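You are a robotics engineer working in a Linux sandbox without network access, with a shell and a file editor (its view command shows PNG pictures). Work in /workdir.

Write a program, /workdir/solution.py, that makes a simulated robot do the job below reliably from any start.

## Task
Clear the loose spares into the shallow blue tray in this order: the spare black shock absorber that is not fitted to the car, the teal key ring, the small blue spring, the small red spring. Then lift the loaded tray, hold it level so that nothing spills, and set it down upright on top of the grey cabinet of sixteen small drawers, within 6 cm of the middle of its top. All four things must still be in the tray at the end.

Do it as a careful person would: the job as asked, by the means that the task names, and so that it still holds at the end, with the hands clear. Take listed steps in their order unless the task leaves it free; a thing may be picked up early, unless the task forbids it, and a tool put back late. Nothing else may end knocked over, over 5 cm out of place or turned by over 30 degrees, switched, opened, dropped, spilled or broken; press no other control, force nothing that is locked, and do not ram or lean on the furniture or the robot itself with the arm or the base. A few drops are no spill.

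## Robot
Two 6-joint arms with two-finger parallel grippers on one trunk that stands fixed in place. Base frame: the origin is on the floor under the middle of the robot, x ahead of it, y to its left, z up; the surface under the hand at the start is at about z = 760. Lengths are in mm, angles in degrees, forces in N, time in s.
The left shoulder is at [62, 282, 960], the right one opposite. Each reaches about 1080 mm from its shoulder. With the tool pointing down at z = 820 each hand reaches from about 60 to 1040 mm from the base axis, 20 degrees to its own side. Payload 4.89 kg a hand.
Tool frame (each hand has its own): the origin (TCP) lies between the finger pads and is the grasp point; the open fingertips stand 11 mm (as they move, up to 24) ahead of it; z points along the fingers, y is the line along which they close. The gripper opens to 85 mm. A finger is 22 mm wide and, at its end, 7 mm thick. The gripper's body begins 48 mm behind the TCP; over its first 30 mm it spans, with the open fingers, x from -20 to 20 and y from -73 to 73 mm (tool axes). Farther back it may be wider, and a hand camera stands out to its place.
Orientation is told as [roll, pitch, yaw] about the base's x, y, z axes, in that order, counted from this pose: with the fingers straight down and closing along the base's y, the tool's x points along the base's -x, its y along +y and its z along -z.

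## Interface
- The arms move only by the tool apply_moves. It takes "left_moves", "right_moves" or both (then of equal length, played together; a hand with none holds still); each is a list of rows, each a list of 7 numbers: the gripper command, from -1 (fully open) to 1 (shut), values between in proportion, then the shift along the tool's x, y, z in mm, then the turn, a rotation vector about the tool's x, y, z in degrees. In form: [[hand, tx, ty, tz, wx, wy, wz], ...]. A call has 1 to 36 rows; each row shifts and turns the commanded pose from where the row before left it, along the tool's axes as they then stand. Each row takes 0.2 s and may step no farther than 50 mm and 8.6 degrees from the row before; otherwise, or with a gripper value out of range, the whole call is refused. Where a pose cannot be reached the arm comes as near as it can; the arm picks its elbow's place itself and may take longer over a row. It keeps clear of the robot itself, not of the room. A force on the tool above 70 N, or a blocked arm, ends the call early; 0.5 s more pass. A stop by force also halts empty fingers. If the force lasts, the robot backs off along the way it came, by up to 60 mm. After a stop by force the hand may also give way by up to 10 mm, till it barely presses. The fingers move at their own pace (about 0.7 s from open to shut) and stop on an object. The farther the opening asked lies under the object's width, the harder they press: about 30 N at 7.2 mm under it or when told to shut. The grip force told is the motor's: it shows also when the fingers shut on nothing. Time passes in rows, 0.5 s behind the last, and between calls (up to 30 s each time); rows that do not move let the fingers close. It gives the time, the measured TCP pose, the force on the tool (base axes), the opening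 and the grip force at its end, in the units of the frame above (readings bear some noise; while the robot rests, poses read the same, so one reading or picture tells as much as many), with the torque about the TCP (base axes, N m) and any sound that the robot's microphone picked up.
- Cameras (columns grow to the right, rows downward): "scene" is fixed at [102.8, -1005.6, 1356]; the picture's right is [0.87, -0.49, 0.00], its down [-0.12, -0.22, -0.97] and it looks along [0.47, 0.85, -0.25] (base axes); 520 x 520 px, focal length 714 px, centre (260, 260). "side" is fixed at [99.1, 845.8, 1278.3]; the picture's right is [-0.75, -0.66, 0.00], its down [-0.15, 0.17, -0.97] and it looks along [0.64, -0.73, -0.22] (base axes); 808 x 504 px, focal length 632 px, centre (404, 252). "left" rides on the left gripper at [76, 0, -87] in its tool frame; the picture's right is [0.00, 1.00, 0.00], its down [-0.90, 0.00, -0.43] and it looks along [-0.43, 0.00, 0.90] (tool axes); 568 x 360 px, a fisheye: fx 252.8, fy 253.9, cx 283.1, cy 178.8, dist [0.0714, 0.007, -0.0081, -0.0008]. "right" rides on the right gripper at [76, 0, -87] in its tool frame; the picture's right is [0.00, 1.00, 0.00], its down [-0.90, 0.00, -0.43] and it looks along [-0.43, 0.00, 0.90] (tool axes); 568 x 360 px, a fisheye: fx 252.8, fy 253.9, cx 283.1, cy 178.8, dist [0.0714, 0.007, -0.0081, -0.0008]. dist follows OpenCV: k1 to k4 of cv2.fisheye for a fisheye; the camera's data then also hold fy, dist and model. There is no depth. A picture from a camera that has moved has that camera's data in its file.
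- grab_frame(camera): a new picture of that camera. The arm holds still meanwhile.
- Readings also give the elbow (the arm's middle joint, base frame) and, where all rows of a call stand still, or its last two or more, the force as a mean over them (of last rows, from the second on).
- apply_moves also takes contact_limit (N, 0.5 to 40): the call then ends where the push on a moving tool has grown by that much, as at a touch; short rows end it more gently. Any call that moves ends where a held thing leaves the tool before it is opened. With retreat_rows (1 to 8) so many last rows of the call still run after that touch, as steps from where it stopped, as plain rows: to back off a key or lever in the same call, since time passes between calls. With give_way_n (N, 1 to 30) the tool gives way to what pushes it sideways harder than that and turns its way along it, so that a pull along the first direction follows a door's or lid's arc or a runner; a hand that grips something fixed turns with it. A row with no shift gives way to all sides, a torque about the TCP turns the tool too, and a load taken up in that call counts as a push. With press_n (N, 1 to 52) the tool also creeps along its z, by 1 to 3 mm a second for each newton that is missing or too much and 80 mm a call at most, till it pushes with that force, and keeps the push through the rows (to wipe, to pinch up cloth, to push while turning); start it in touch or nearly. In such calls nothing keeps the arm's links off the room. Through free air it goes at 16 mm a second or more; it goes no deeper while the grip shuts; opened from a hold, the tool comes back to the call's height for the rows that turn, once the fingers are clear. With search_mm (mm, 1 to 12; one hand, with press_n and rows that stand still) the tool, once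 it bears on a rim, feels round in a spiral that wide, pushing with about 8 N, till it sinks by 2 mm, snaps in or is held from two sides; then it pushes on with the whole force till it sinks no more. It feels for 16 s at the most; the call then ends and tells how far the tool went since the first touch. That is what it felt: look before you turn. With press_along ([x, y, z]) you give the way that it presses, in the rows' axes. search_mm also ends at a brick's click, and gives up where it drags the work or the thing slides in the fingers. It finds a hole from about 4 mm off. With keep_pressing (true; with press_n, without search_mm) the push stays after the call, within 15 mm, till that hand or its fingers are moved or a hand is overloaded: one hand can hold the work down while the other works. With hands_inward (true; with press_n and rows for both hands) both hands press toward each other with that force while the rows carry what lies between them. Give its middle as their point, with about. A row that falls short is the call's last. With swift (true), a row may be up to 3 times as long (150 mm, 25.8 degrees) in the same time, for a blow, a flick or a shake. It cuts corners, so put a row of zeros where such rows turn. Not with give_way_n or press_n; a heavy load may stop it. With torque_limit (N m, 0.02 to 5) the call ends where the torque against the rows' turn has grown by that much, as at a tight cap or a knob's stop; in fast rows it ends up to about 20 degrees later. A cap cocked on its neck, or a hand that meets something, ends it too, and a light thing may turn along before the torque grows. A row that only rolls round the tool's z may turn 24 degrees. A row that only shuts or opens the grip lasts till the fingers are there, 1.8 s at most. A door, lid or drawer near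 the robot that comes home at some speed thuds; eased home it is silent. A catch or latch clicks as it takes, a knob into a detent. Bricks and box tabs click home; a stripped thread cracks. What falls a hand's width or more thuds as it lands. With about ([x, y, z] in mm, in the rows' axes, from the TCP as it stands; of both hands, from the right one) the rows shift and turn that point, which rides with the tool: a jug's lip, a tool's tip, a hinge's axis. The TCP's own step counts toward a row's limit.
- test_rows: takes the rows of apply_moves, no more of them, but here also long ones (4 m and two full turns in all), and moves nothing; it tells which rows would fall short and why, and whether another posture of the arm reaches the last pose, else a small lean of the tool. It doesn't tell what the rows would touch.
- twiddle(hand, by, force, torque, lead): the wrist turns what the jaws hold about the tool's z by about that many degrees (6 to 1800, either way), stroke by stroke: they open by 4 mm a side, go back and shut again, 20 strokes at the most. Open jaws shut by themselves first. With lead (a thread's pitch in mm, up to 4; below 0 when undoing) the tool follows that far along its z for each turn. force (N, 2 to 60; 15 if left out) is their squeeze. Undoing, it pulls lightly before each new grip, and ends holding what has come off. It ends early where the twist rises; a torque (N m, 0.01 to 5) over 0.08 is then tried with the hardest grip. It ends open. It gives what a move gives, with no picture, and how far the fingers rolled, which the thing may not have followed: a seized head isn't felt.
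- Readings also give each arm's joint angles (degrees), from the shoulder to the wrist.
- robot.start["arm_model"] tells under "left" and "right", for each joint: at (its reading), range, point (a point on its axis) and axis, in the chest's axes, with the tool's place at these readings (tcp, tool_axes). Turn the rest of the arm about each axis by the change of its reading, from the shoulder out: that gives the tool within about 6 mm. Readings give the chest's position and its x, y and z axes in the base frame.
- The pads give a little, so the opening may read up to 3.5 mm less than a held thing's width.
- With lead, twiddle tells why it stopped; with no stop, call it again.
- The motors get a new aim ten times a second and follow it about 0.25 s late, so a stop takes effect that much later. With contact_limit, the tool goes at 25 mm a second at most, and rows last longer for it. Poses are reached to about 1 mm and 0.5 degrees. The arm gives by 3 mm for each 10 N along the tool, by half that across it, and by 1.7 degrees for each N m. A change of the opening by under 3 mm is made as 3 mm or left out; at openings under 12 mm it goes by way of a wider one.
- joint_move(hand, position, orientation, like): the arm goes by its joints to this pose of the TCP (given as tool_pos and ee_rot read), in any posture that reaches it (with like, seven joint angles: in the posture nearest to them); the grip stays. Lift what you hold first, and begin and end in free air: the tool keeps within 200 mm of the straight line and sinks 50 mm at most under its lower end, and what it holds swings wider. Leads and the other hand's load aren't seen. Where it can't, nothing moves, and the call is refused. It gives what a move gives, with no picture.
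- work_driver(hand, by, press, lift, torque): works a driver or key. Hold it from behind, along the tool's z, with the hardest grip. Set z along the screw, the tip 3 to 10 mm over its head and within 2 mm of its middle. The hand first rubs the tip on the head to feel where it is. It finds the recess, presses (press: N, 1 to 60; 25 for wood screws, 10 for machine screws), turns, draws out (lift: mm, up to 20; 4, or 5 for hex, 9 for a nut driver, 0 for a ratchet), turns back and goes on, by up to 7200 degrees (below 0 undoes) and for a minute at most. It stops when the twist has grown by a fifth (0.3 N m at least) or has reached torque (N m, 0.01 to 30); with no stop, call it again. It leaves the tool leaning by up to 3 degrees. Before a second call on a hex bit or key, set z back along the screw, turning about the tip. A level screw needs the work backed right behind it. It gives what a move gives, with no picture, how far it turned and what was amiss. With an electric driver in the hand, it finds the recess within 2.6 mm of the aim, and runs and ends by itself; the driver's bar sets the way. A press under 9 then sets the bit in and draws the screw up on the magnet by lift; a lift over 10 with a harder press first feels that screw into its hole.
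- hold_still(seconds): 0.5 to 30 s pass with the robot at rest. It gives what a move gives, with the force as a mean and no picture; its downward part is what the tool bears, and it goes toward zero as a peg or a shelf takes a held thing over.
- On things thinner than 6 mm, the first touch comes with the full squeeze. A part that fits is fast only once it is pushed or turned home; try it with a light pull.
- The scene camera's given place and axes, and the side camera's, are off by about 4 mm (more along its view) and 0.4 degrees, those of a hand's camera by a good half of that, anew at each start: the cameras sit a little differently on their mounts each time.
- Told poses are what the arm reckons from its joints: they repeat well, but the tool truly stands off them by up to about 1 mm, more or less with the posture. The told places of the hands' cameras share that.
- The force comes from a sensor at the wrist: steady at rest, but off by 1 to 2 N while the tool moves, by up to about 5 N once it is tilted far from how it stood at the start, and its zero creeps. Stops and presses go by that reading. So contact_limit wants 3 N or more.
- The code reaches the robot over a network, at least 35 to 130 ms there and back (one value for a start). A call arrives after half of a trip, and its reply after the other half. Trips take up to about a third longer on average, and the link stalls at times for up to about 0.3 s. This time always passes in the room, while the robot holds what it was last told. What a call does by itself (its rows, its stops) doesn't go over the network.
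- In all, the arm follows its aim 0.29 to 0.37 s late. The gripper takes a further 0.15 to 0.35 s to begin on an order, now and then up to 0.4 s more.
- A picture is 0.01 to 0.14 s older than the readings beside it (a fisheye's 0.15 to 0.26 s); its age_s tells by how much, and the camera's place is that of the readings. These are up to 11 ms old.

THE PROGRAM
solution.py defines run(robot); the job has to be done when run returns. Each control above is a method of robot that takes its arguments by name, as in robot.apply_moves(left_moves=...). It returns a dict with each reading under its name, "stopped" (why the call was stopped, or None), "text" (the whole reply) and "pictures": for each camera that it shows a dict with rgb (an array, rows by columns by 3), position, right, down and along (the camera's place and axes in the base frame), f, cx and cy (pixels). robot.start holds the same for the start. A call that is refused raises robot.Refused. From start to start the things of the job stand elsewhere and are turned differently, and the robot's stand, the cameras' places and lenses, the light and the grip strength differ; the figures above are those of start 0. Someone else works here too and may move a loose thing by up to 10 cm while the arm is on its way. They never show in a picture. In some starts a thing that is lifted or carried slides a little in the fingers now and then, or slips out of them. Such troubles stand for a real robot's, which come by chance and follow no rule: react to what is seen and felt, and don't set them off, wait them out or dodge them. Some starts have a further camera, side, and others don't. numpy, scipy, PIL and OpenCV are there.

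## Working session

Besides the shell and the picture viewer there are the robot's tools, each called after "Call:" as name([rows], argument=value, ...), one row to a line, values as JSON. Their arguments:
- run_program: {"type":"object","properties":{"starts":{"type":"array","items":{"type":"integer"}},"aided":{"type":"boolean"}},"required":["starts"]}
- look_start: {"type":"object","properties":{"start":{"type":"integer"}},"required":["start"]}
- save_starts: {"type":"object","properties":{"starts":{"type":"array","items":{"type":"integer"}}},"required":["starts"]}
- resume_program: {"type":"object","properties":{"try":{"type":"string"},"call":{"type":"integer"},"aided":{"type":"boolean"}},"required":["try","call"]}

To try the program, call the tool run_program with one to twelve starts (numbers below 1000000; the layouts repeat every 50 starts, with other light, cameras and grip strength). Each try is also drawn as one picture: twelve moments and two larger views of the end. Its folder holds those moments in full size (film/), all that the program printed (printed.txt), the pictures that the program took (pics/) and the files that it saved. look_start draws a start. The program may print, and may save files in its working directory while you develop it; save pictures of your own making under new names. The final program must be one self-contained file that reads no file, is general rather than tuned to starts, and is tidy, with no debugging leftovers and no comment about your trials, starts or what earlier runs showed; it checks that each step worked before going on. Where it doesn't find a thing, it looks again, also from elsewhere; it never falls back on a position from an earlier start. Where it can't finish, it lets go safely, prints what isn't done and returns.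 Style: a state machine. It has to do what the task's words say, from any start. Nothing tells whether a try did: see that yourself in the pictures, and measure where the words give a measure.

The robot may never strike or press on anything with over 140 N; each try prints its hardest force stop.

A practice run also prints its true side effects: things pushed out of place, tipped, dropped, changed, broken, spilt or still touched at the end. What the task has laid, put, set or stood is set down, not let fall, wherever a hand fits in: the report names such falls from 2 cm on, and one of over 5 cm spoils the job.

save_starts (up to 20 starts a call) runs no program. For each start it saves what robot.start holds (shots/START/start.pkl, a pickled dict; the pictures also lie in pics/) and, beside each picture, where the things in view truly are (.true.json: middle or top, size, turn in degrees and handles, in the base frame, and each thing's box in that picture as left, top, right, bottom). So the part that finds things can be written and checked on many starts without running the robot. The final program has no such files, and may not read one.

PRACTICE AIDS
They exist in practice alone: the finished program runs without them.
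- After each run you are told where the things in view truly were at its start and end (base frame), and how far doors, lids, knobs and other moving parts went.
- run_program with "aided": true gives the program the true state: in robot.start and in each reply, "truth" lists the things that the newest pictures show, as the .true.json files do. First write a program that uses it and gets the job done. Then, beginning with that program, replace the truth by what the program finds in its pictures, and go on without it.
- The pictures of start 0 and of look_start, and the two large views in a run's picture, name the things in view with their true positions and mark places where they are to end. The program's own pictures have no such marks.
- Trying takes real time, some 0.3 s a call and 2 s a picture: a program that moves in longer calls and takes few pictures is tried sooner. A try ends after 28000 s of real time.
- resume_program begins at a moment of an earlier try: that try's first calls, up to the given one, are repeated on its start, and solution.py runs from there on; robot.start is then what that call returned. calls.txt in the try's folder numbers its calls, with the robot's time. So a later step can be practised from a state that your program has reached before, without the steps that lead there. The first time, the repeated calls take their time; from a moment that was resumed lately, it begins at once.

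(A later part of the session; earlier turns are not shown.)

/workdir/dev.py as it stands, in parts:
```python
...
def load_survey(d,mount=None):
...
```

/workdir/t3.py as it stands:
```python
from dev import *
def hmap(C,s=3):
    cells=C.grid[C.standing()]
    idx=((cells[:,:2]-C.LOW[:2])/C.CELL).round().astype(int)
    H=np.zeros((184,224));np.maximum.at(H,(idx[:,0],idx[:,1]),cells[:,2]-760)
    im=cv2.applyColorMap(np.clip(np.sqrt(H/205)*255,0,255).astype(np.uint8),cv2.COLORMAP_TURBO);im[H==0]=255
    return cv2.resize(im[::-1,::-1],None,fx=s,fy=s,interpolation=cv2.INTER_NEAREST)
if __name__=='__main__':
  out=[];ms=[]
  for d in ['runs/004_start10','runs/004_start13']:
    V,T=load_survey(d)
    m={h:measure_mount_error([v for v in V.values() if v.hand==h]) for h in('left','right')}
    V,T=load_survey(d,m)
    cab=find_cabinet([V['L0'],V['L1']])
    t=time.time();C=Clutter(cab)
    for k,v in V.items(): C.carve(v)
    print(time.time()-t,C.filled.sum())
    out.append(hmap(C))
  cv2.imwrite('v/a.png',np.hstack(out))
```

```bash
cd /workdir && cat src/d_room.py src/e_arm.py
```

```text
# ---------------------------------------------------------------- what stands in the way

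class Clutter:
    """What stands on the bench: the cells through which no camera has seen open ground."""
    LOW, HIGH, CELL = np.array([260.0, -560.0, BENCH_Z + 4]), np.array([1180.0, 560.0, 965.0]), 5.0

    def __init__(self, cabinet):
        self.cabinet = cabinet
        axes = [np.arange(low, high, self.CELL) for low, high in zip(self.LOW, self.HIGH)]
        self.grid = np.stack(np.meshgrid(*axes, indexing="ij"), -1).astype(np.float32)
        self.filled = box_distance(self.grid, cabinet, CABINET_SIZE) > 12
        self._distances = None

    def open_ground(self, view):
        """Pixels on plain bench, flat blue things or the room beyond; pixels on the cabinet."""
        def wide(mask):
            return cv2.morphologyEx(mask.astype(np.uint8), cv2.MORPH_OPEN, np.ones((9, 9)))

        log_light = np.log(view.light)
        smooth = np.hypot(cv2.Sobel(log_light, cv2.CV_32F, 1, 0, scale=1 / 8),
                          cv2.Sobel(log_light, cv2.CV_32F, 0, 1, scale=1 / 8)) < 0.035
        bench = wide(smooth & (neutral(view) > 0.6) & (view.light > 0.5))
        blue = wide((view.blue > 0.2) & (view.red < -0.25))
        pixels = np.indices(view.shape)[::-1].transpose(1, 2, 0)
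        far = self.cabinet.inward(view.on_plane(pixels, BENCH_Z))[..., 0] > CABINET_SIZE[0] / 2
        room = wide(far & (view.blue < -0.08) & (view.light > 0.25))
        outline = view.contour(self.cabinet.outward(CABINET_SHAPE)).round().astype(np.int32)
        cabinet = cv2.fillPoly(np.zeros(view.shape, np.uint8), [outline], 1) > 0
        ground = cv2.dilate(bench | blue | room, np.ones((3, 3))) > 0
        return (ground & view.open & ~cabinet,
                (wide(view.light > 0.25) > 0) & view.open & cabinet)

    def carve(self, view):
        ground, cabinet = self.open_ground(view)
        cells = self.grid[self.filled]
        kind = view.lookup(ground + 2 * cabinet, cells)
        eye = self.cabinet.inward(view.origin)
        local = self.cabinet.inward(cells[kind == 2])
        before = np.any((np.abs(local) > CABINET_SIZE / 2) & (local * eye > 0)
                        & (np.abs(eye) > CABINET_SIZE / 2) & [True, True, False], axis=1)
        keep = kind == 0
        keep[kind == 2] = ~before
        self.filled[self.filled] = keep
        self._distances = None

    def erase(self, pose, size):
        """Forget what lies in a box: the things of the job are tracked by themselves."""
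        self.filled[self.filled] = box_distance(self.grid[self.filled], pose, size) > 0
        self._distances = None

    def distance(self, points):
        """Distance to the columns that rise from the bench; cells that float are only unseen."""
        if self._distances is None:
            solid = self.filled.copy()
            for level in range(10, solid.shape[2]):
                solid[:, :, level] &= solid[:, :, level - 3:level].any(axis=2)
            solid = np.logical_or.accumulate(solid[:, :, ::-1], axis=2)[:, :, ::-1]
            self._distances = ndimage.distance_transform_edt(~solid, sampling=self.CELL)
        index = np.moveaxis((points - self.LOW) / self.CELL, -1, 0)
        return (ndimage.map_coordinates(self._distances, index, order=1, mode="nearest")
                + np.maximum(points[..., 2] - self.HIGH[2], 0))


class Room:
    """What the arms have to keep clear of, and where the things of the job were last seen."""
    UNSEEN_CORNER = Pose.level([1000.0, -720.0, 1200.0]), np.array([560.0, 600.0, 600.0])

    def __init__(self):
        self.cabinet = self.clutter = self.tray = None
        self.spares = {}

    def risk(self, centres, radii, margins, ignore=()):
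        """For each row of spheres: 0 if clear by their margins, 1 at a touch, inf at furniture."""
        furniture = np.minimum(box_distance(centres, *self.UNSEEN_CORNER), 100)
        if self.cabinet is not None:
            furniture = np.minimum(furniture,
                                   box_distance(centres, self.cabinet, CABINET_SIZE + [16, 0, 0]))
        gaps = np.where(margins > 10, centres[..., 2] - BENCH_Z, 100.0)
        if self.clutter is not None:
            gaps = np.minimum(gaps, self.clutter.distance(centres))
        if self.tray is not None and "tray" not in ignore:
            gaps = np.minimum(gaps, box_distance(centres, self.tray, TRAY_SIZE))
        for spare, place in self.spares.items():
            if spare not in ignore:
                gaps = np.minimum(gaps, box_distance(centres, place.pose, place.size))
        risk = np.maximum(1 - (np.minimum(gaps, furniture - margins / 2) - radii) / margins, 0)
        hits = (furniture - radii < margins / 2 - 3).any(axis=-1)
        return np.where(hits, np.inf, risk.max(axis=-1) + 0.03 * risk.sum(axis=-1))


# ---------------------------------------------------------------- the arms

def hand_spheres(opening):
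    """The gripper, its camera and the wrist's last link as (x, y, z, radius, margin)."""
    tip, half = fingertip_depth(opening), opening / 2
    spheres = [(0, 0, -72, 26, 15), (-44, 0, -97, 24, 15), (84, 0, -97, 23, 15)]
    spheres += [(0, 0, z, 41, 15) for z in range(-125, -270, -35)]
    for side in (1, -1):
        spheres += [(x, side * (half + 3.5), tip - 4, 4, 5) for x in (-7.5, 0, 7.5)]
        spheres += [(x, side * (half + 7), tip - back, 7, 6)
                    for x in (-4, 4) for back in (13, 24, 35)]
        spheres += [(x, side * (half + 14), tip - 48, 13, 9) for x in (-7, 7)]
        spheres += [(0, side * (0.6 * half + 30), tip - 68, 19, 12),
                    (0, side * (0.25 * half + 44), -78, 21, 15)]
    return np.array(spheres, float)


def load_spheres(pose, size):
    """A carried box, given by its pose in the tool frame, as spheres."""
    radius = min(size) / 2
    spans = [np.linspace(radius - s / 2, s / 2 - radius, int(s / 20) + 1) for s in size[:2]]
    centres = pose.outward(box_corners(*spans, (size[2] / 2,)))
    return np.column_stack([centres, np.tile([radius, 10], (len(centres), 1))])


class Arm:
    """One arm: its readings, its camera, a model of its links, and plain moves."""
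    UPPER_ARM, FOREARM, SIDE_STEP, WRIST_STEP, TOOL_LENGTH = 425.0, 392.0, 134.0, 100.0, 242.0
    LONGEST_REACH, WRIST_RANGE = 806.0, 165.0

    def __init__(self, robot, name):
        self.robot, self.name, self.side = robot, name, 1 if name == "left" else -1
        self.shoulder = np.add(robot.start["chest position"],
                               robot.start["arm_model"][name]["point"][0])
        self.rest = Pose.tool([380.0, 380.0 * self.side, 1200.0])
        self.asked_opening = FULL_OPENING
        self.mount_error, self.white = np.zeros(3), None
        self.load = np.zeros((0, 5))
        self._read(robot.start)
        self.aim = self.pose

    def _read(self, reply):
        turn = Rotation.from_euler("xyz", reply[f"{self.name}_ee_rot"], degrees=True)
        self.pose = Pose(np.array(reply[f"{self.name}_tool_pos"], float),
                         turn.as_matrix() @ FINGERS_DOWN)
        self.opening = float(np.clip(reply[f"{self.name}_gripper_width"], 0, FULL_OPENING))
        self.force = np.array(reply[f"{self.name}_wrist_force"], float)

    def spheres(self, poses, opening, load=None):
        """Spheres round the arm at each pose, and how hard each pose is to take (inf: not)."""
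        at, axes = np.array([p.at for p in poses]), np.array([p.axes for p in poses])
        along = axes[:, :, 2]
        wrist = at - self.TOOL_LENGTH * along
        out = wrist - self.shoulder
        bearing = np.arctan2(out[:, 1], out[:, 0]) + self.side * np.arcsin(
            np.minimum(self.SIDE_STEP / np.hypot(out[:, 0], out[:, 1]), 1))
        ahead = np.column_stack([np.cos(bearing), np.sin(bearing), np.zeros(len(at))])
        left = np.cross(UP, ahead)
        link = unit(np.cross(along, left))
        knee = wrist - self.WRIST_STEP * link
        forearm_end = knee + self.side * self.SIDE_STEP * left
        span = forearm_end - self.shoulder
        reach = np.linalg.norm(span, axis=1, keepdims=True)
        part = (self.UPPER_ARM ** 2 - self.FOREARM ** 2 + reach ** 2) / (2 * reach)
        rise = np.sqrt(np.maximum(self.UPPER_ARM ** 2 - part ** 2, 0))
        elbow = self.shoulder + unit(span) * part + np.cross(unit(span), left) * rise
        links = [knee + t * link for t in (-20, 15, 55)]
        links += [knee + self.side * t * left for t in (45, 90, 125, 150)]
        links += [forearm_end + t * (elbow - forearm_end) for t in np.arange(0.12, 1, 0.14)]
        hand = np.vstack([hand_spheres(opening), self.load if load is None else load])
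        centres = np.concatenate([at[:, None] + hand[:, :3] @ axes.transpose(0, 2, 1),
                                  np.stack(links, axis=1)], axis=1)
        radii = np.append(hand[:, 3], np.full(len(links), 46.0))
        margins = np.append(hand[:, 4], np.full(len(links), 25.0))
        twist = np.degrees(np.arccos(np.clip(-(axes[:, :, 0] * link).sum(axis=1), -1, 1)))
        reach = reach[:, 0]
        strain = 0.3 * (twist / 180) ** 2 + ramp(reach, 770, self.LONGEST_REACH) ** 2
        possible = (reach < self.LONGEST_REACH) & (reach > 230) & (twist < self.WRIST_RANGE)
        return (centres, radii, margins), np.where(possible, strain, np.inf)

    def follow(self, poses, **options):
        """Move through poses, one row each. Returns why the move stopped early, or None."""
        command = float(1 - 2 * self.asked_opening / FULL_OPENING)
        for first in range(0, len(poses), 36):
            rows = []
            for pose in poses[first:first + 36]:
                rows.append([command, *self.aim.inward(pose.at).tolist(),
                             *self.aim.turn_to(pose).tolist()])
                self.aim = pose
            reply = self.robot.apply_moves(**{f"{self.name}_moves": rows}, **options)
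            self._read(reply)
            miss = np.linalg.norm(self.pose.at - self.aim.at)
            if reply["stopped"] or miss > 8:
                self.aim = self.pose
                return reply["stopped"] or "fell short"
        return None

    def shift(self, vector, step=12.0, **options):
        return self.follow(self.aim.steps_to(self.aim.shifted(vector), step, 5.0), **options)

    def grip(self, opening):
        """Open or shut the jaws and wait for them; returns the opening that they came to."""
        self.asked_opening = opening
        self.follow([self.aim])
        return self.opening

    def look(self):
        picture = self.robot.grab_frame(camera=self.name)["pictures"][self.name]
        view = View(picture, self.pose, self.opening, self.mount_error, self.white)
        self.white = view.white if self.white is None else self.white
        return view


# ---------------------------------------------------------------- planning

def pose_costs(room, arm, poses, opening, load=None, ignore=()):
    spheres, strain = arm.spheres(poses, opening, load)
    return strain + 4 * room.risk(*spheres, ignore) ** 2


def eased_path(start, goal, whole_turns, step, turn):
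    """Poses from start to goal that set off and arrive gently.

    The turn about the vertical is kept apart from the lean, so a level load stays level.
    """
    yaw = wrapped(goal.yaw - start.yaw) + 360 * whole_turns
    lean = start.turn_to(Pose(goal.at, turned(UP, -yaw) @ goal.axes))
    rows = max(np.linalg.norm(goal.at - start.at) / step, (abs(yaw) + np.linalg.norm(lean)) / turn)
    if rows < 0.01:
        return []
    count = int(rows) + 3
    speeds = np.minimum(np.minimum(np.arange(1, count + 1), np.arange(count, 0, -1)) / 2, 1)
    parts = (np.cumsum(speeds) / speeds.sum())[:, None]
    axes = (Rotation.from_rotvec(parts * yaw * UP, degrees=True).as_matrix() @ start.axes
            @ Rotation.from_rotvec(parts * lean, degrees=True).as_matrix())
    return [Pose(start.at + part * (goal.at - start.at), a) for part, a in zip(parts, axes)]


def plan_route(room, arm, goal, step=45.0, turn=8.0, ignore=()):
    """The best way for the tool to the goal (straight, or up, over and down), or None."""
    start = arm.aim
    routes = [[]]
    for lift, pull in product((0, 30, 60, 110, 180, 260), (0, 120, 240)):
        height = max(start.at[2], goal.at[2]) + lift
        over = [np.array([*pose.at[:2], height]) for pose in (start, goal)]
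        if pull:
            over = [over[0] - [pull, 0, 0], over[1] - [pull, 0, 0]]
        routes.append([Pose(over[0], start.axes), Pose(over[1], goal.axes)])
    best_cost, best = np.inf, None
    other_way = -np.sign(wrapped(goal.yaw - start.yaw))
    for corners, whole_turns in product(routes, (0, other_way)):
        stops = [start, *corners, goal]
        turning = len(corners) // 2
        path = [pose for index, (a, b) in enumerate(zip(stops, stops[1:]))
                for pose in eased_path(a, b, whole_turns * (index == turning), step, turn)]
        if not path:
            return []
        spheres, strain = arm.spheres(path, max(arm.opening, arm.asked_opening))
        if np.isinf(strain[2:]).any():
            continue
        centres, radii, margins = spheres
        between = (centres[1:] + centres[:-1]) / 2
        risk = room.risk(np.concatenate([centres[2:], between[1:]]), radii + 8, margins + 2, ignore)
        cost = 10 * (np.minimum(risk, 10) ** 2).sum() + len(path)
        if cost < best_cost and np.isfinite(room.risk(centres[2:], radii, margins, ignore)).all():
            best_cost, best = cost, path
    return best


def viewing_pose(room, arm, point, seen_at, yaws):
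    """A clear tool pose that has the point at seen_at in the tool frame, with its cost."""
    poses, costs = [], []
    for (rank, yaw), pitch, roll in product(enumerate(yaws), range(0, 45, 8), (0, -15, 15)):
        axes = Pose.tool(point, yaw, pitch, roll).axes
        poses.append(Pose(point - axes @ seen_at, axes))
        costs.append(0.15 * rank + (pitch / 25) ** 2 + (roll / 20) ** 2)
    costs = costs + pose_costs(room, arm, poses, FULL_OPENING)
    return costs.min(), poses[costs.argmin()]


@dataclass
class Grasp:
    arm: Arm
    pose: Pose
    opening: float
    width: float
    cost: float = 0.0


def jaws_at(point, ground, yaw, pitch, roll, width):
    """The tool pose whose jaws, shut to width, hold the point with their lowest corner at ground."""
    axes = Pose.tool(point, yaw, pitch, roll).axes
    tip = np.array([np.clip(pitch / 5, -4, 4), 0, fingertip_depth(width)])
    corners = box_corners((-11, 11), (-width / 2 - 7, width / 2 + 7), (tip[2],))
    height = ground - ((corners - tip) @ axes[2]).min()
    on_axis = point + axes[:, 2] * (height - point[2]) / axes[2, 2]
    return Pose(on_axis - axes @ tip, axes)


def ranked(room, grasps, ignore):
    """The grasps that can be reached, also from above, the cheapest first."""
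    for arm, opening in {(grasp.arm, grasp.opening) for grasp in grasps}:
        group = [g for g in grasps if g.arm is arm and g.opening == opening]
        costs = pose_costs(room, arm, [g.pose for g in group], opening, ignore=ignore)
        above = arm.spheres([g.pose.shifted(HOVER * UP) for g in group], opening)[1]
        for grasp, cost in zip(group, costs + above):
            grasp.cost += cost
    return sorted((g for g in grasps if np.isfinite(g.cost)), key=lambda g: g.cost)


def spare_grasps(room, arms, spare, place):
    """Ways to take a spare from above, across its length."""
    skews = (range(-90, 90, 15) if place.upright
             else range(-30, 31, 10) if spare.kind != "shock" else (-8, 0, 8))
    above_ground = 9.0 if place.upright else 1.0 if spare.kind == "fob" else 2.0
    grasps = []
    for skew, flip, pitch, roll in product(skews, (0, 180), range(-30, 31, 6),
                                           (0, -4, 4, -8, 8)):
        slant = 0 if place.upright else abs(skew)
        pose = jaws_at(place.middle, place.pose.at[2] + above_ground,
                       place.pose.yaw + skew + flip, pitch, roll, spare.width)
        opening = spare.width + 16 + slant * spare.length / 150
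        cost = (pitch / 22) ** 2 + (roll / 5) ** 2 + (slant / 20) ** 2
        grasps += [Grasp(arm, pose, opening, spare.width, cost) for arm in arms]
    return ranked(room, grasps, (spare,))


def tray_grasps(room, arms, tray, pitches, pinches=False, contents=()):
    """Ways to take the tray across its width or, with pinches, by one of its walls."""
    holds = [([x, 0], 0, TRAY_SIZE[1], FULL_OPENING, 2.5, (x / 25) ** 2)
             for x in range(-24, 25, 12)]
    if pinches:
        ends = (TRAY_SIZE - TRAY_WALL) / 2
        for side, along in product((1, -1), (-20, 0, 20)):
            cost = 0.5 + (along / 25) ** 2
            holds += [([along, side * ends[1]], 0, TRAY_WALL, 17.0, 6.0, cost),
                      ([side * ends[0], along / 2], 90, TRAY_WALL, 17.0, 6.0, cost + 0.3)]
    grasps = []
    for (spot, yaw, width, opening, lift, cost), flip, pitch in product(holds, (0, 180), pitches):
        pose = jaws_at(tray.outward([*spot, 11]), tray.at[2] + lift, tray.yaw + yaw + flip,
                       pitch, 0, width)
        grasps += [Grasp(arm, pose, opening, width, cost + (pitch / 40) ** 2) for arm in arms]
    return ranked(room, grasps, ("tray",))


def cabinet_spot(room, arm, tray_in_hand):
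    """The tool pose that stands the held tray near the middle of the cabinet, with its cost."""
    poses, costs = [], []
    for x, y, yaw in product((0, -8, -16), (-15, 0, 15), range(0, 360, 10)):
        tray = room.cabinet @ Pose.level([x, y, CABINET_SIZE[2]], yaw)
        poses.append(tray @ tray_in_hand.inverse())
        costs.append((x / 25) ** 2 + (y / 30) ** 2)
    costs = costs + pose_costs(room, arm, [p.shifted(OVER_CABINET * UP) for p in poses],
                               FULL_OPENING, load=np.zeros((0, 5)), ignore=("tray",))
    return costs.min(), poses[costs.argmin()]


def final_grasp(room, arms, tray):
    """The best grasp of the tray from which the same arm can stand it on the cabinet."""
    best = None
    grasps = tray_grasps(room, arms, tray, (-28, -22, -16, 0, 16, 22, 28))
    for grasp in grasps:
        if best is not None and grasp.cost >= best.cost:
            break
        grasp.cost += cabinet_spot(room, grasp.arm, grasp.pose.inverse() @ tray)[0]
        if np.isfinite(grasp.cost) and (best is None or grasp.cost < best.cost):
            best = grasp
    return best


def footprint(spare, size):
    """Points on the ground that a spare covers, in its own frame."""
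    points = ground_grid(-size / 2, size / 2 + 0.1, 2.0, 0).reshape(-1, 3)
    x, y = np.abs(points[:, 0]), np.abs(points[:, 1])
    if spare.kind == "shock":
        return points[(x < 25) | (y < 4)]
    if spare.kind == "fob":
        ring = ground_grid((12, -11), (36, 12), 2.0, 0).reshape(-1, 3)
        return np.vstack([points[x / 22 + y / 16 < 1.1], ring])
    return points[np.hypot(x, y) < size[0] / 2 + 1]


def tray_spot(room, arm, tray, contents, spare, size, in_hand):
    """The tool pose that lays the held spare on a free part of the tray's floor, or None.

    Where walls or earlier spares leave the fingers no room, the pose is a little higher.
    """
    grid = ground_grid((-100, -100), (100, 100), 1.0, 0)
    beyond = np.maximum(np.abs(grid[..., 0]) - TRAY_SIZE[0] / 2,
                        np.abs(grid[..., 1]) - TRAY_SIZE[1] / 2) + TRAY_WALL
    heights = np.where(beyond > -1, TRAY_SIZE[2] - TRAY_FLOOR, 0.0)
    for other, place in contents.items():
        index = (place.pose.outward(footprint(other, place.size))[:, :2] + 100).round().astype(int)
        np.maximum.at(heights, tuple(np.clip(index, 0, 199).T), place.size[2])
    heights = ndimage.maximum_filter(heights, 3)
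    room_left = ndimage.distance_transform_edt(heights == 0)

    opening = spare.width + RELEASE_GAP
    tip = fingertip_depth(opening)
    fingers = np.array([[x, side * (opening / 2 + y), tip - back] for side in (1, -1)
                        for x, (y, back) in product((-11, -4, 4, 11), ((0, 0), (7, 0), (7, 10)))]
                       + [[x, side * (opening / 2 + 13.5), tip - 5]
                          for side, x in product((1, -1), (-8, 0, 8))])
    fingers, body = in_hand.inward(fingers), footprint(spare, size)
    yaws = range(0, 360, 15) if spare.kind == "spring" else (80, 90, 100, 260, 270, 280)
    spots = ground_grid((-38, -26), (39, 27), 2.0, 0).reshape(-1, 1, 3)
    poses, costs = [], []
    for yaw in yaws:
        def under(field, points):
            index = (spots + points @ turned(UP, yaw).T + 100).round().astype(int)
            return field[index[..., 0], index[..., 1]]

        raised = np.maximum(under(heights, fingers) + 0.5 - fingers[:, 2], 0).max(axis=1)
        rests_on = under(heights, body).max(axis=1)
        cost = (np.maximum(raised, rests_on) / 6 + 3 * (rests_on > 0)
                + 50 * (under(beyond, body).max(axis=1) > -1)
                + 2 * ramp(under(room_left, body).min(axis=1), 6, 0) ** 2
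                + 0.3 * ramp(under(room_left, fingers).min(axis=1), 3, 0)
                - (spare.kind != "spring") * np.abs(spots[:, 0, 0]) / 20)
        for index in np.argsort(cost)[:4]:
            lift = TRAY_FLOOR + max(raised[index], rests_on[index])
            poses.append(tray @ Pose.level(spots[index, 0] + lift * UP, yaw) @ in_hand.inverse())
            costs.append(cost[index])
    ignore = ("tray", *SPARES)
    costs = costs + pose_costs(room, arm, poses, opening, np.zeros((0, 5)), ignore)
    costs += arm.spheres([pose.shifted(HOVER * UP) for pose in poses], opening)[1]
    return poses[costs.argmin()] if costs.min() < 40 else None
```

```bash
cd /workdir && for f in dev.py base.py ex_body.py t4.py t5.py mont.py tab.py; do echo "=== $f"; cat $f; done; ls v | head -50
```

```text
=== dev.py
import glob,pickle,sys,time
src=''.join(open(f).read() for f in sorted(glob.glob('/workdir/src/*.py')))
exec(compile(src,'solution','exec'))
np.set_printoptions(precision=2,suppress=True,linewidth=200)
def rpose(r,h): return Pose(np.array(r[h+'_tool_pos'],float),Rotation.from_euler('xyz',r[h+'_ee_rot'],degrees=True).as_matrix()@FINGERS_DOWN)
def load_survey(d,mount=None):
    L=pickle.load(open(d+'/log.pkl','rb'));V={};T={};w={}
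    for tag,h,p,r,truth in L:
        v=View(p,rpose(r,h),r[h+'_gripper_width'],np.zeros(3) if mount is None else mount[h],w.get(h)); w.setdefault(h,v.white); v.rgb=p['rgb']; v.hand=h
        V[tag if tag!='park' else 'P'+h[0]]=v
        for t in truth:
            T[t['name']+(str(t['centre']) if 'spring' in t['name'] else '')]=t
    return V,T
=== base.py
import numpy as np, cv2, pickle
from scipy.spatial.transform import Rotation as Rot
DOWN = np.diag([-1.0, 1.0, -1.0])
def rot_of(rpy): return Rot.from_euler('xyz', rpy, degrees=True).as_matrix() @ DOWN
def pose(r, h): return np.array(r[h+'_tool_pos'], float), rot_of(r[h+'_ee_rot'])
def orient(yaw, lean=0, toward=0):
    a = np.radians(toward)
    return Rot.from_rotvec(np.radians(lean)*np.array([np.sin(a), -np.cos(a), 0])).as_matrix() @ rot_of([0,0,yaw])
def rows_between(p0,R0,p1,R1,g,step=45,turn=8):
    w = Rot.from_matrix(R0.T@R1).as_rotvec()
    n = int(max(1,np.ceil(np.linalg.norm(p1-p0)/step),np.ceil(np.degrees(np.linalg.norm(w))/turn)))
    out=[];R=R0
    for i in range(n):
        out.append([g,*(R.T@((p1-p0)/n)),*np.degrees(w/n)])
        R=R@Rot.from_rotvec(w/n).as_matrix()
    return [[float(v) for v in r] for r in out]
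def project(c,P):
    d=np.asarray(P,float)-c['position']
    x,y,z=d@np.asarray(c['right']),d@np.asarray(c['down']),d@np.asarray(c['along'])
    if c.get('model')=='fisheye':
        r=np.hypot(x,y)+1e-9; t=np.arctan2(r,z); k=c['dist']; t2=t*t
        s=t*(1+t2*(k[0]+t2*(k[1]+t2*(k[2]+t2*k[3]))))/r
        return np.stack([c['cx']+c['f']*x*s,c['cy']+c['fy']*y*s],-1)
    return np.stack([c['cx']+c['f']*x/z,c['cy']+c.get('fy',c['f'])*y/z],-1)
def rays(c,uv):
    uv=np.asarray(uv,float)
    x=(uv[...,0]-c['cx'])/c['f']; y=(uv[...,1]-c['cy'])/c.get('fy',c['f'])
    if c.get('model')=='fisheye':
        d=np.hypot(x,y)+1e-12; t=d.copy(); k=c['dist']
        for _ in range(12):
            t2=t*t; t=d/(1+t2*(k[0]+t2*(k[1]+t2*(k[2]+t2*k[3]))))
        x,y,z=x*np.sin(t)/d,y*np.sin(t)/d,np.cos(t)
    else: z=np.ones_like(x)
    v=x[...,None]*np.asarray(c['right'])+y[...,None]*np.asarray(c['down'])+z[...,None]*np.asarray(c['along'])
    return v/np.linalg.norm(v,axis=-1,keepdims=True)
def on_plane(c,uv,z):
    v=rays(c,uv); return np.asarray(c['position'])+v*((z-c['position'][2])/v[...,2])[...,None]
def ortho(c,x0,x1,y0,y1,z,res):
    # picture up = +x, picture left = +y
    X,Y=np.meshgrid(np.arange(x1,x0,-res),np.arange(y1,y0,-res),indexing='ij')
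    uv=project(c,np.stack([X,Y,np.full_like(X,z,dtype=float)],-1)).astype(np.float32)
    return cv2.remap(c['rgb'],uv[...,0],uv[...,1],cv2.INTER_CUBIC)
def tri(obs):
    A=np.zeros((3,3));b=np.zeros(3)
    for c,uv in obs:
        v=rays(c,np.array(uv,float)); M=np.eye(3)-np.outer(v,v); A+=M; b+=M@c['position']
    return np.linalg.solve(A,b)
def shot(s): return pickle.load(open(f'shots/{s}/start.pkl','rb'))
=== ex_body.py
LOG=[]
def run(robot):
    st={'r':robot.start}
    def go(h,p,R,g=-1):
        p0,R0=pose(st['r'],h)
        rows=rows_between(p0,R0,np.array(p,float),R,g)
        r=robot.apply_moves(**{h+'_moves':rows})
        r2=robot.hold_still(seconds=0.5)
        st['r']=r2
        print(h[0],p,r[h+'_tool_pos'],r2[h+'_tool_pos'],r2[h+'_ee_rot'],r['stopped'])
    def pic(c,tag):
        r=robot.grab_frame(camera=c)
        LOG.append((tag,c,r['pictures'][c],{k:v for k,v in st['r'].items() if k!='pictures'},r['truth']))
    go('right',[380,-380,1200],orient(0)); pic('right','park')
    go('left',[380,380,1200],orient(0)); pic('left','park')
    for i,(p,o) in enumerate([([500,200,1250],(0,15,0)),([700,250,1250],(0,15,0)),([600,380,1000],(-30,0,0)),([720,230,980],(-90,0,0)),([760,-40,960],(-25,15,-25)),([620,20,980],(-90,0,0)),([450,100,1000],(0,0,0))]):
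        go('left',p,orient(*o)); pic('left','L%d'%i)
    go('left',[380,380,1200],orient(0))
    for i,(p,o) in enumerate([([430,-300,1000],(0,0,0)),([640,-400,940],(45,0,0)),([790,-200,930],(10,10,10)),([740,-100,960],(110,0,0)),([620,-200,980],(90,0,0))]):
        go('right',p,orient(*o)); pic('right','R%d'%i)
    go('right',[380,-380,1200],orient(0))
    pickle.dump(LOG,open('log.pkl','wb'))
=== t4.py
from dev import *
import types
for d in sorted(glob.glob('runs/004_*')):
    s=int(d.split('start')[1]); st=pickle.load(open(f'shots/{s}/start.pkl','rb'))
    rb=types.SimpleNamespace(start=st); arms=[Arm(rb,'left'),Arm(rb,'right')]
    V,T=load_survey(d)
    m={h:measure_mount_error([v for v in V.values() if v.hand==h]) for h in('left','right')}
    V,T=load_survey(d,m)
    room=Room();room.cabinet=find_cabinet([V['L0'],V['L1']]);room.clutter=Clutter(room.cabinet)
    for v in V.values(): room.clutter.carve(v)
    vs=[v for k,v in V.items() if k not in('Pl','Pr','L0','L1')]
    room.tray=find_tray(vs,(250,-550),(1100,550))
    for sp in SPARES:
        p=room.spares[sp]=place_of(sp,candidates(vs,sp,775)[0][2],775)
        room.clutter.erase(p.pose.shifted(-20*UP),p.size+[26 if sp.kind=='fob' else 12,12,50])
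    def desc(g):
        if g is None: return None
        R=turned(UP,-g.pose.yaw)@g.pose.axes
        return '%s c%.1f yaw %d pitch %d roll %d w%d'%(g.arm.name[0],g.cost,wrapped(g.pose.yaw+180),-np.degrees(np.arcsin(R[2,0])),np.degrees(np.arcsin(R[1,2])),g.width)
    t=time.time()
    print(d,'final',desc(final_grasp(room,arms,room.tray)),'| shift',desc(tray_grasps(room,arms,room.tray,(-20,0,20),True)[0]),round(time.time()-t,1))
    t=time.time();o=[]
    for sp in SPARES:
        p=room.spares[sp]
        g=spare_grasps(room,arms,sp,p)
        o.append('%s z%d %s: %s'%(sp.name[:4],p.pose.at[2],'up' if p.upright else '',desc(g[0] if g else None)))
    print('    ',' | '.join(o),round(time.time()-t,1))
=== t5.py
from dev import *
from t3 import *
import types
def build(d):
    s=int(d.split('start')[1]); st=pickle.load(open(f'shots/{s}/start.pkl','rb'))
    rb=types.SimpleNamespace(start=st); arms=[Arm(rb,'left'),Arm(rb,'right')]
    V,T=load_survey(d)
    m={h:measure_mount_error([v for v in V.values() if v.hand==h]) for h in('left','right')}
    V,T=load_survey(d,m)
    room=Room();room.cabinet=find_cabinet([V['L0'],V['L1']]);room.clutter=Clutter(room.cabinet)
    for v in V.values(): room.clutter.carve(v)
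    vs=[v for k,v in V.items() if k not in('Pl','Pr','L0','L1')]
    room.tray=find_tray(vs,(250,-550),(1100,550))
    for sp in SPARES:
        p=room.spares[sp]=place_of(sp,candidates(vs,sp,775)[0][2],775)
        room.clutter.erase(p.pose.shifted(-20*UP),p.size+[26 if sp.kind=='fob' else 12,12,50])
    return room,arms,V,T
def heights(room,c,r=16,step=2):
    C=room.clutter;C.distance(np.zeros((1,3)));solid=C._distances==0
    H=np.where(solid.any(2),solid.sum(2)*5-1,0)
    i,j=((c[:2]-C.LOW[:2])/5).round().astype(int)
    print('rows: +x up; cols: +y left; step',5*step)
    for a in range(i+r,i-r-1,-step): print(' '.join('%3d'%H[a,b] if H[a,b] else '  .' for b in range(j+r,j-r-1,-step)))
if __name__=='__main__':
  for d,sp in(('runs/004_start13',SHOCK),('runs/004_start3',KEY_RING)):
    room,arms,V,T=build(d)
    print(d,room.spares[sp].pose.at);heights(room,room.spares[sp].pose.at)
=== mont.py
import sys,cv2,numpy as np
# usage: mont.py out cols scale files...
out=sys.argv[1]; cols=int(sys.argv[2]); sc=float(sys.argv[3])
ims=[cv2.imread(f) for f in sys.argv[4:]]
ims=[cv2.resize(i,None,fx=sc,fy=sc,interpolation=cv2.INTER_CUBIC if sc>1 else cv2.INTER_AREA) for i in ims]
for i,f in zip(ims,sys.argv[4:]): cv2.putText(i,f[-32:],(4,14),0,0.45,(0,255,255),1)
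h=max(i.shape[0] for i in ims); w=max(i.shape[1] for i in ims)
rows=(len(ims)+cols-1)//cols
M=np.zeros((rows*h,cols*w,3),np.uint8)
for k,i in enumerate(ims): M[k//cols*h:k//cols*h+i.shape[0],k%cols*w:k%cols*w+i.shape[1]]=i
cv2.imwrite(out,M)
=== tab.py
import json,glob,pickle,sys,os
import numpy as np
for s in sorted(int(x) for x in os.listdir('shots')):
    d=pickle.load(open(f'shots/{s}/start.pkl','rb'))
    th={}
    for f in glob.glob(f'shots/{s}/pics/*.true.json'):
        n=0
        for t in json.load(open(f))['things']:
            k=(t['name'],tuple(t.get('centre',t.get('top'))))
            th[k]=t
    print(s,list(d['pictures']),'L',d['left_tool_pos'],d['left_ee_rot'],'R',d['right_tool_pos'],d['right_ee_rot'],d['chest position'])
    print('    ',' | '.join(f"{t['name'][:9]} {[int(v) for v in k[1]]} {int(t['yaw'])} {[int(v) for v in t['size']]}" for k,t in th.items()))
a.png
b.png
```

View /workdir/start0/pics/000_scene.png

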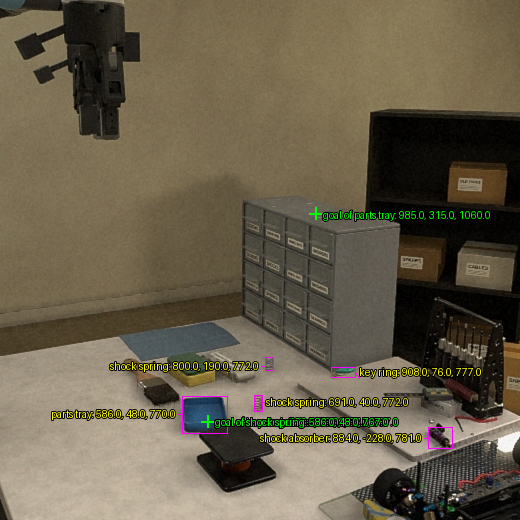

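View /workdir/start0/pics/000_side.png

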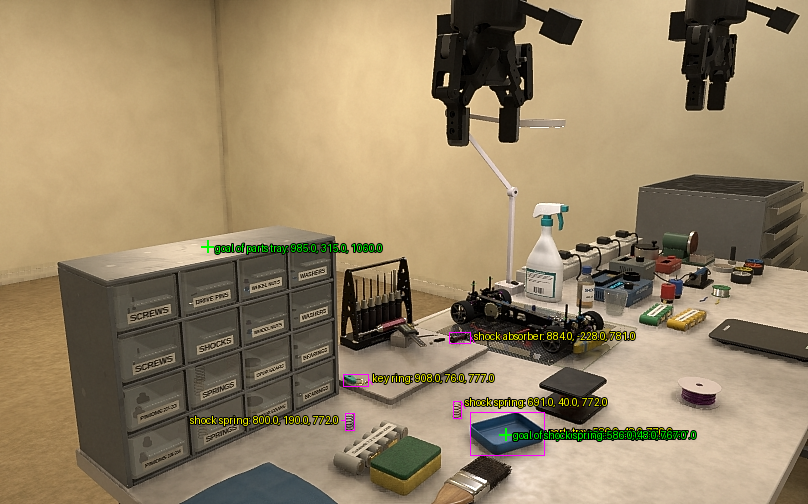

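```bash
cd /workdir && sed -i 's/^from t3 import \*//' t5.py && python t5.py; python - <<'E'
from dev import *
V,T=load_survey('runs/004_start13')
cv2.imwrite('v/a.png',np.vstack([np.hstack([V['R2'].rgb,V['R3'].rgb]),np.hstack([V['R1'].rgb,V['L4'].rgb])])[:,:,::-1])
E
```

```text
runs/004_start13 [ 879.71 -326.25  774.99]
rows: +x up; cols: +y left; step 10
139 119  69  69  54  49  39   .   .  24  19  19  19  19  19  19  19
104  79  74  64  59  49  49   9   9  34  29  24  24  24  24  24  24
 84  84  74  64  64  64  24  19  19  44  34  34  34  34  34  34  34
 89  84  79  79  74  54  34  29   .  44  44  44  39  39  39  39  39
 94  94  94  84  64  59  39  34  44  54  54  54  49  49  49  49  49
  .  99  94  24  29  69  49  44  64  59  64  64  54  54  54  54  54
  .   .   .  34  39  79  24  14  14  69  69  74  64  64  64  64  64
  .   .   .  44  49   .   .   .   .   .   .   .  74  74  74  74  74
  .   .   .  54  54   .   .   .   .   .   .   .  79  79  79  79  79
  .   .   .   .  64   .   .   .   .   .   .   .  89  89  89  89  89
  .   .   .   .   .   .  34  54 109  49  49 134  94  94  94  94  94
  .   .   .   .   .   .   .  64 179 144  54 144 104 104 104 104 104
  .   .   .   .   .   .   .   . 184 149  64  64 109 109 109 109 109
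  .   .   .   .   .   .   .   .   . 154 164  74 119 119 119 119 119
  .   .   .   .   .   .   .   .   .   4  19  79  84 124 124 124 124
 14  14  14  14  14  14  14  14  19  19  24  29  89 134 134 134 134
 24  24  24  24  24  24  24  24  29  29  34  29  94 144 144 144 144
runs/004_start3 [966.79 -28.12 773.9 ]
rows: +x up; cols: +y left; step 10
  .   .   .   .   .   .   .   .   .   .   .   .   .   .   .   .   .
  .   .   .   .   .   .   .   .   .   .   .   .   .   .   .   .   .
  .   .   .   .   .   .   .   .   .   .   .   .   .   .   .   .  54
  .   .   .   .   .   .   .   .   .   .   .   .   .   .   .  49  64
  .   .   .   .   .   .   .   .   .   .   .   .   .   9  34  79  69
  9   .   .   .   .   .   .   .   .   .   .   .   .  19  99  89  84
 14   .   .   .   .   .   .   4   9   4   .   .   .  39 104  94  89
 14   .   .   .   .   4   .   .   .   .   .   .   .  44 139 114  94
 14   .   .   .   .   .   .   .   .   .   .   .   .  39  69  99  99
 14   .   .   .   .   .   .   .   .   .   .   .   .   .  59 104 104
 14   .   .   .   .   .  34  39  39  39   .   .   .   .  54  89 109
  9   .   .   .   .   .  34  49   .  49   .   .   .   .   .  74 134
  9   .   .   .   .   .   .   .   .   .   .   .   .   .   .   .   .
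  4   .   .   .   .   .   .   .   .   .   .   .   .   .   .   .   .
  9   .   .   .   .   .   .   .   .   .   .   .   .   .   .   .   .
  9  14   .   .   .   .   .   .   .   .   .   .   .   .   .   .   .
  9  14   .   .   .   .   .   .   .   .   .   .   .   .   .   .   .
```

View /workdir/v/a.png

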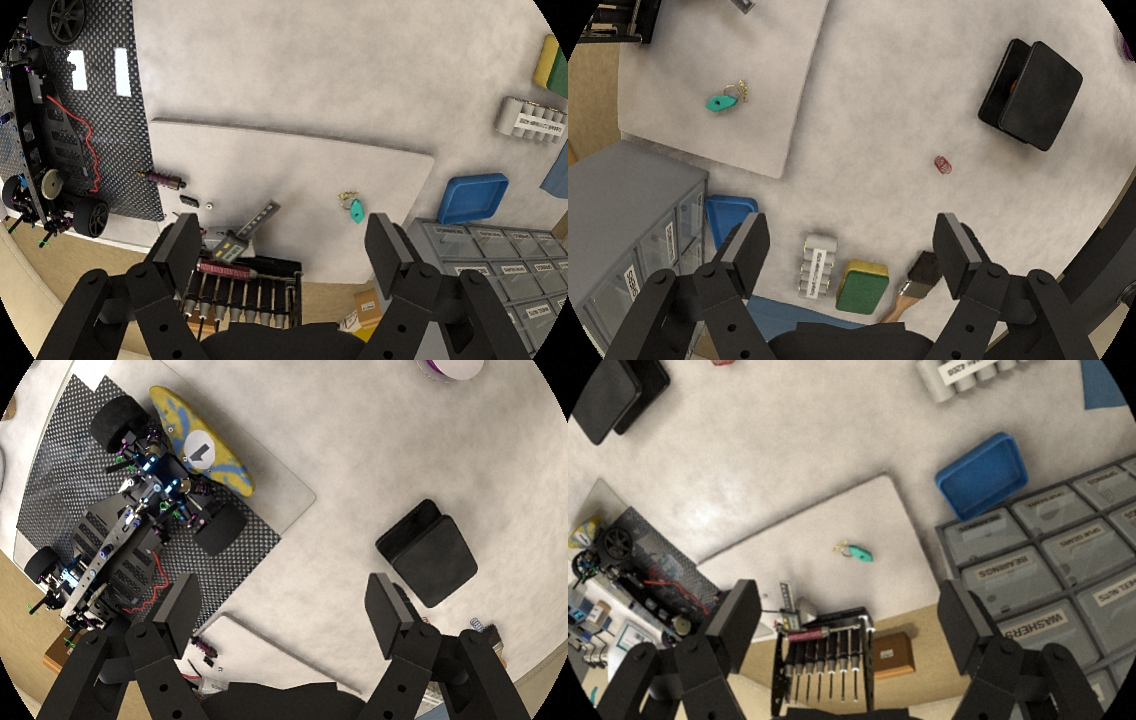

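```bash
cd /workdir && cat > t6.py <<'E'
from dev import *
ims=[]
for s in (13,3,10,19):
    V,T=load_survey(f'runs/004_start{s}')
    row=[]
    for k in ('R2','R1','R3'):
        v=V[k]
        L=np.log(v.light)
        m=cv2.GaussianBlur(v.light,(0,0),2.5)
        fine=cv2.GaussianBlur(np.abs(v.light-m),(0,0),2.5)/m
        lm=np.log(m)
        g=np.hypot(cv2.Sobel(lm,cv2.CV_32F,1,0,scale=1/8),cv2.Sobel(lm,cv2.CV_32F,0,1,scale=1/8))
        mat=(fine>0.06)&(g<0.045)&(m>0.14)&(np.abs(cv2.GaussianBlur(v.red,(0,0),2.5))<0.15)
        mat=cv2.morphologyEx(mat.astype(np.uint8),cv2.MORPH_OPEN,np.ones((11,11)))>0
        mat=cv2.dilate(mat.astype(np.uint8),np.ones((7,7)))>0
        im=v.rgb.copy(); im[mat]=im[mat]//2+np.array([0,110,0],np.uint8)
        row.append(im)
    ims.append(np.hstack(row))
cv2.imwrite('v/a.png',cv2.resize(np.vstack(ims),None,fx=0.75,fy=0.75,interpolation=cv2.INTER_AREA)[:,:,::-1])
E
python t6.py
```

```text
(no output)
```

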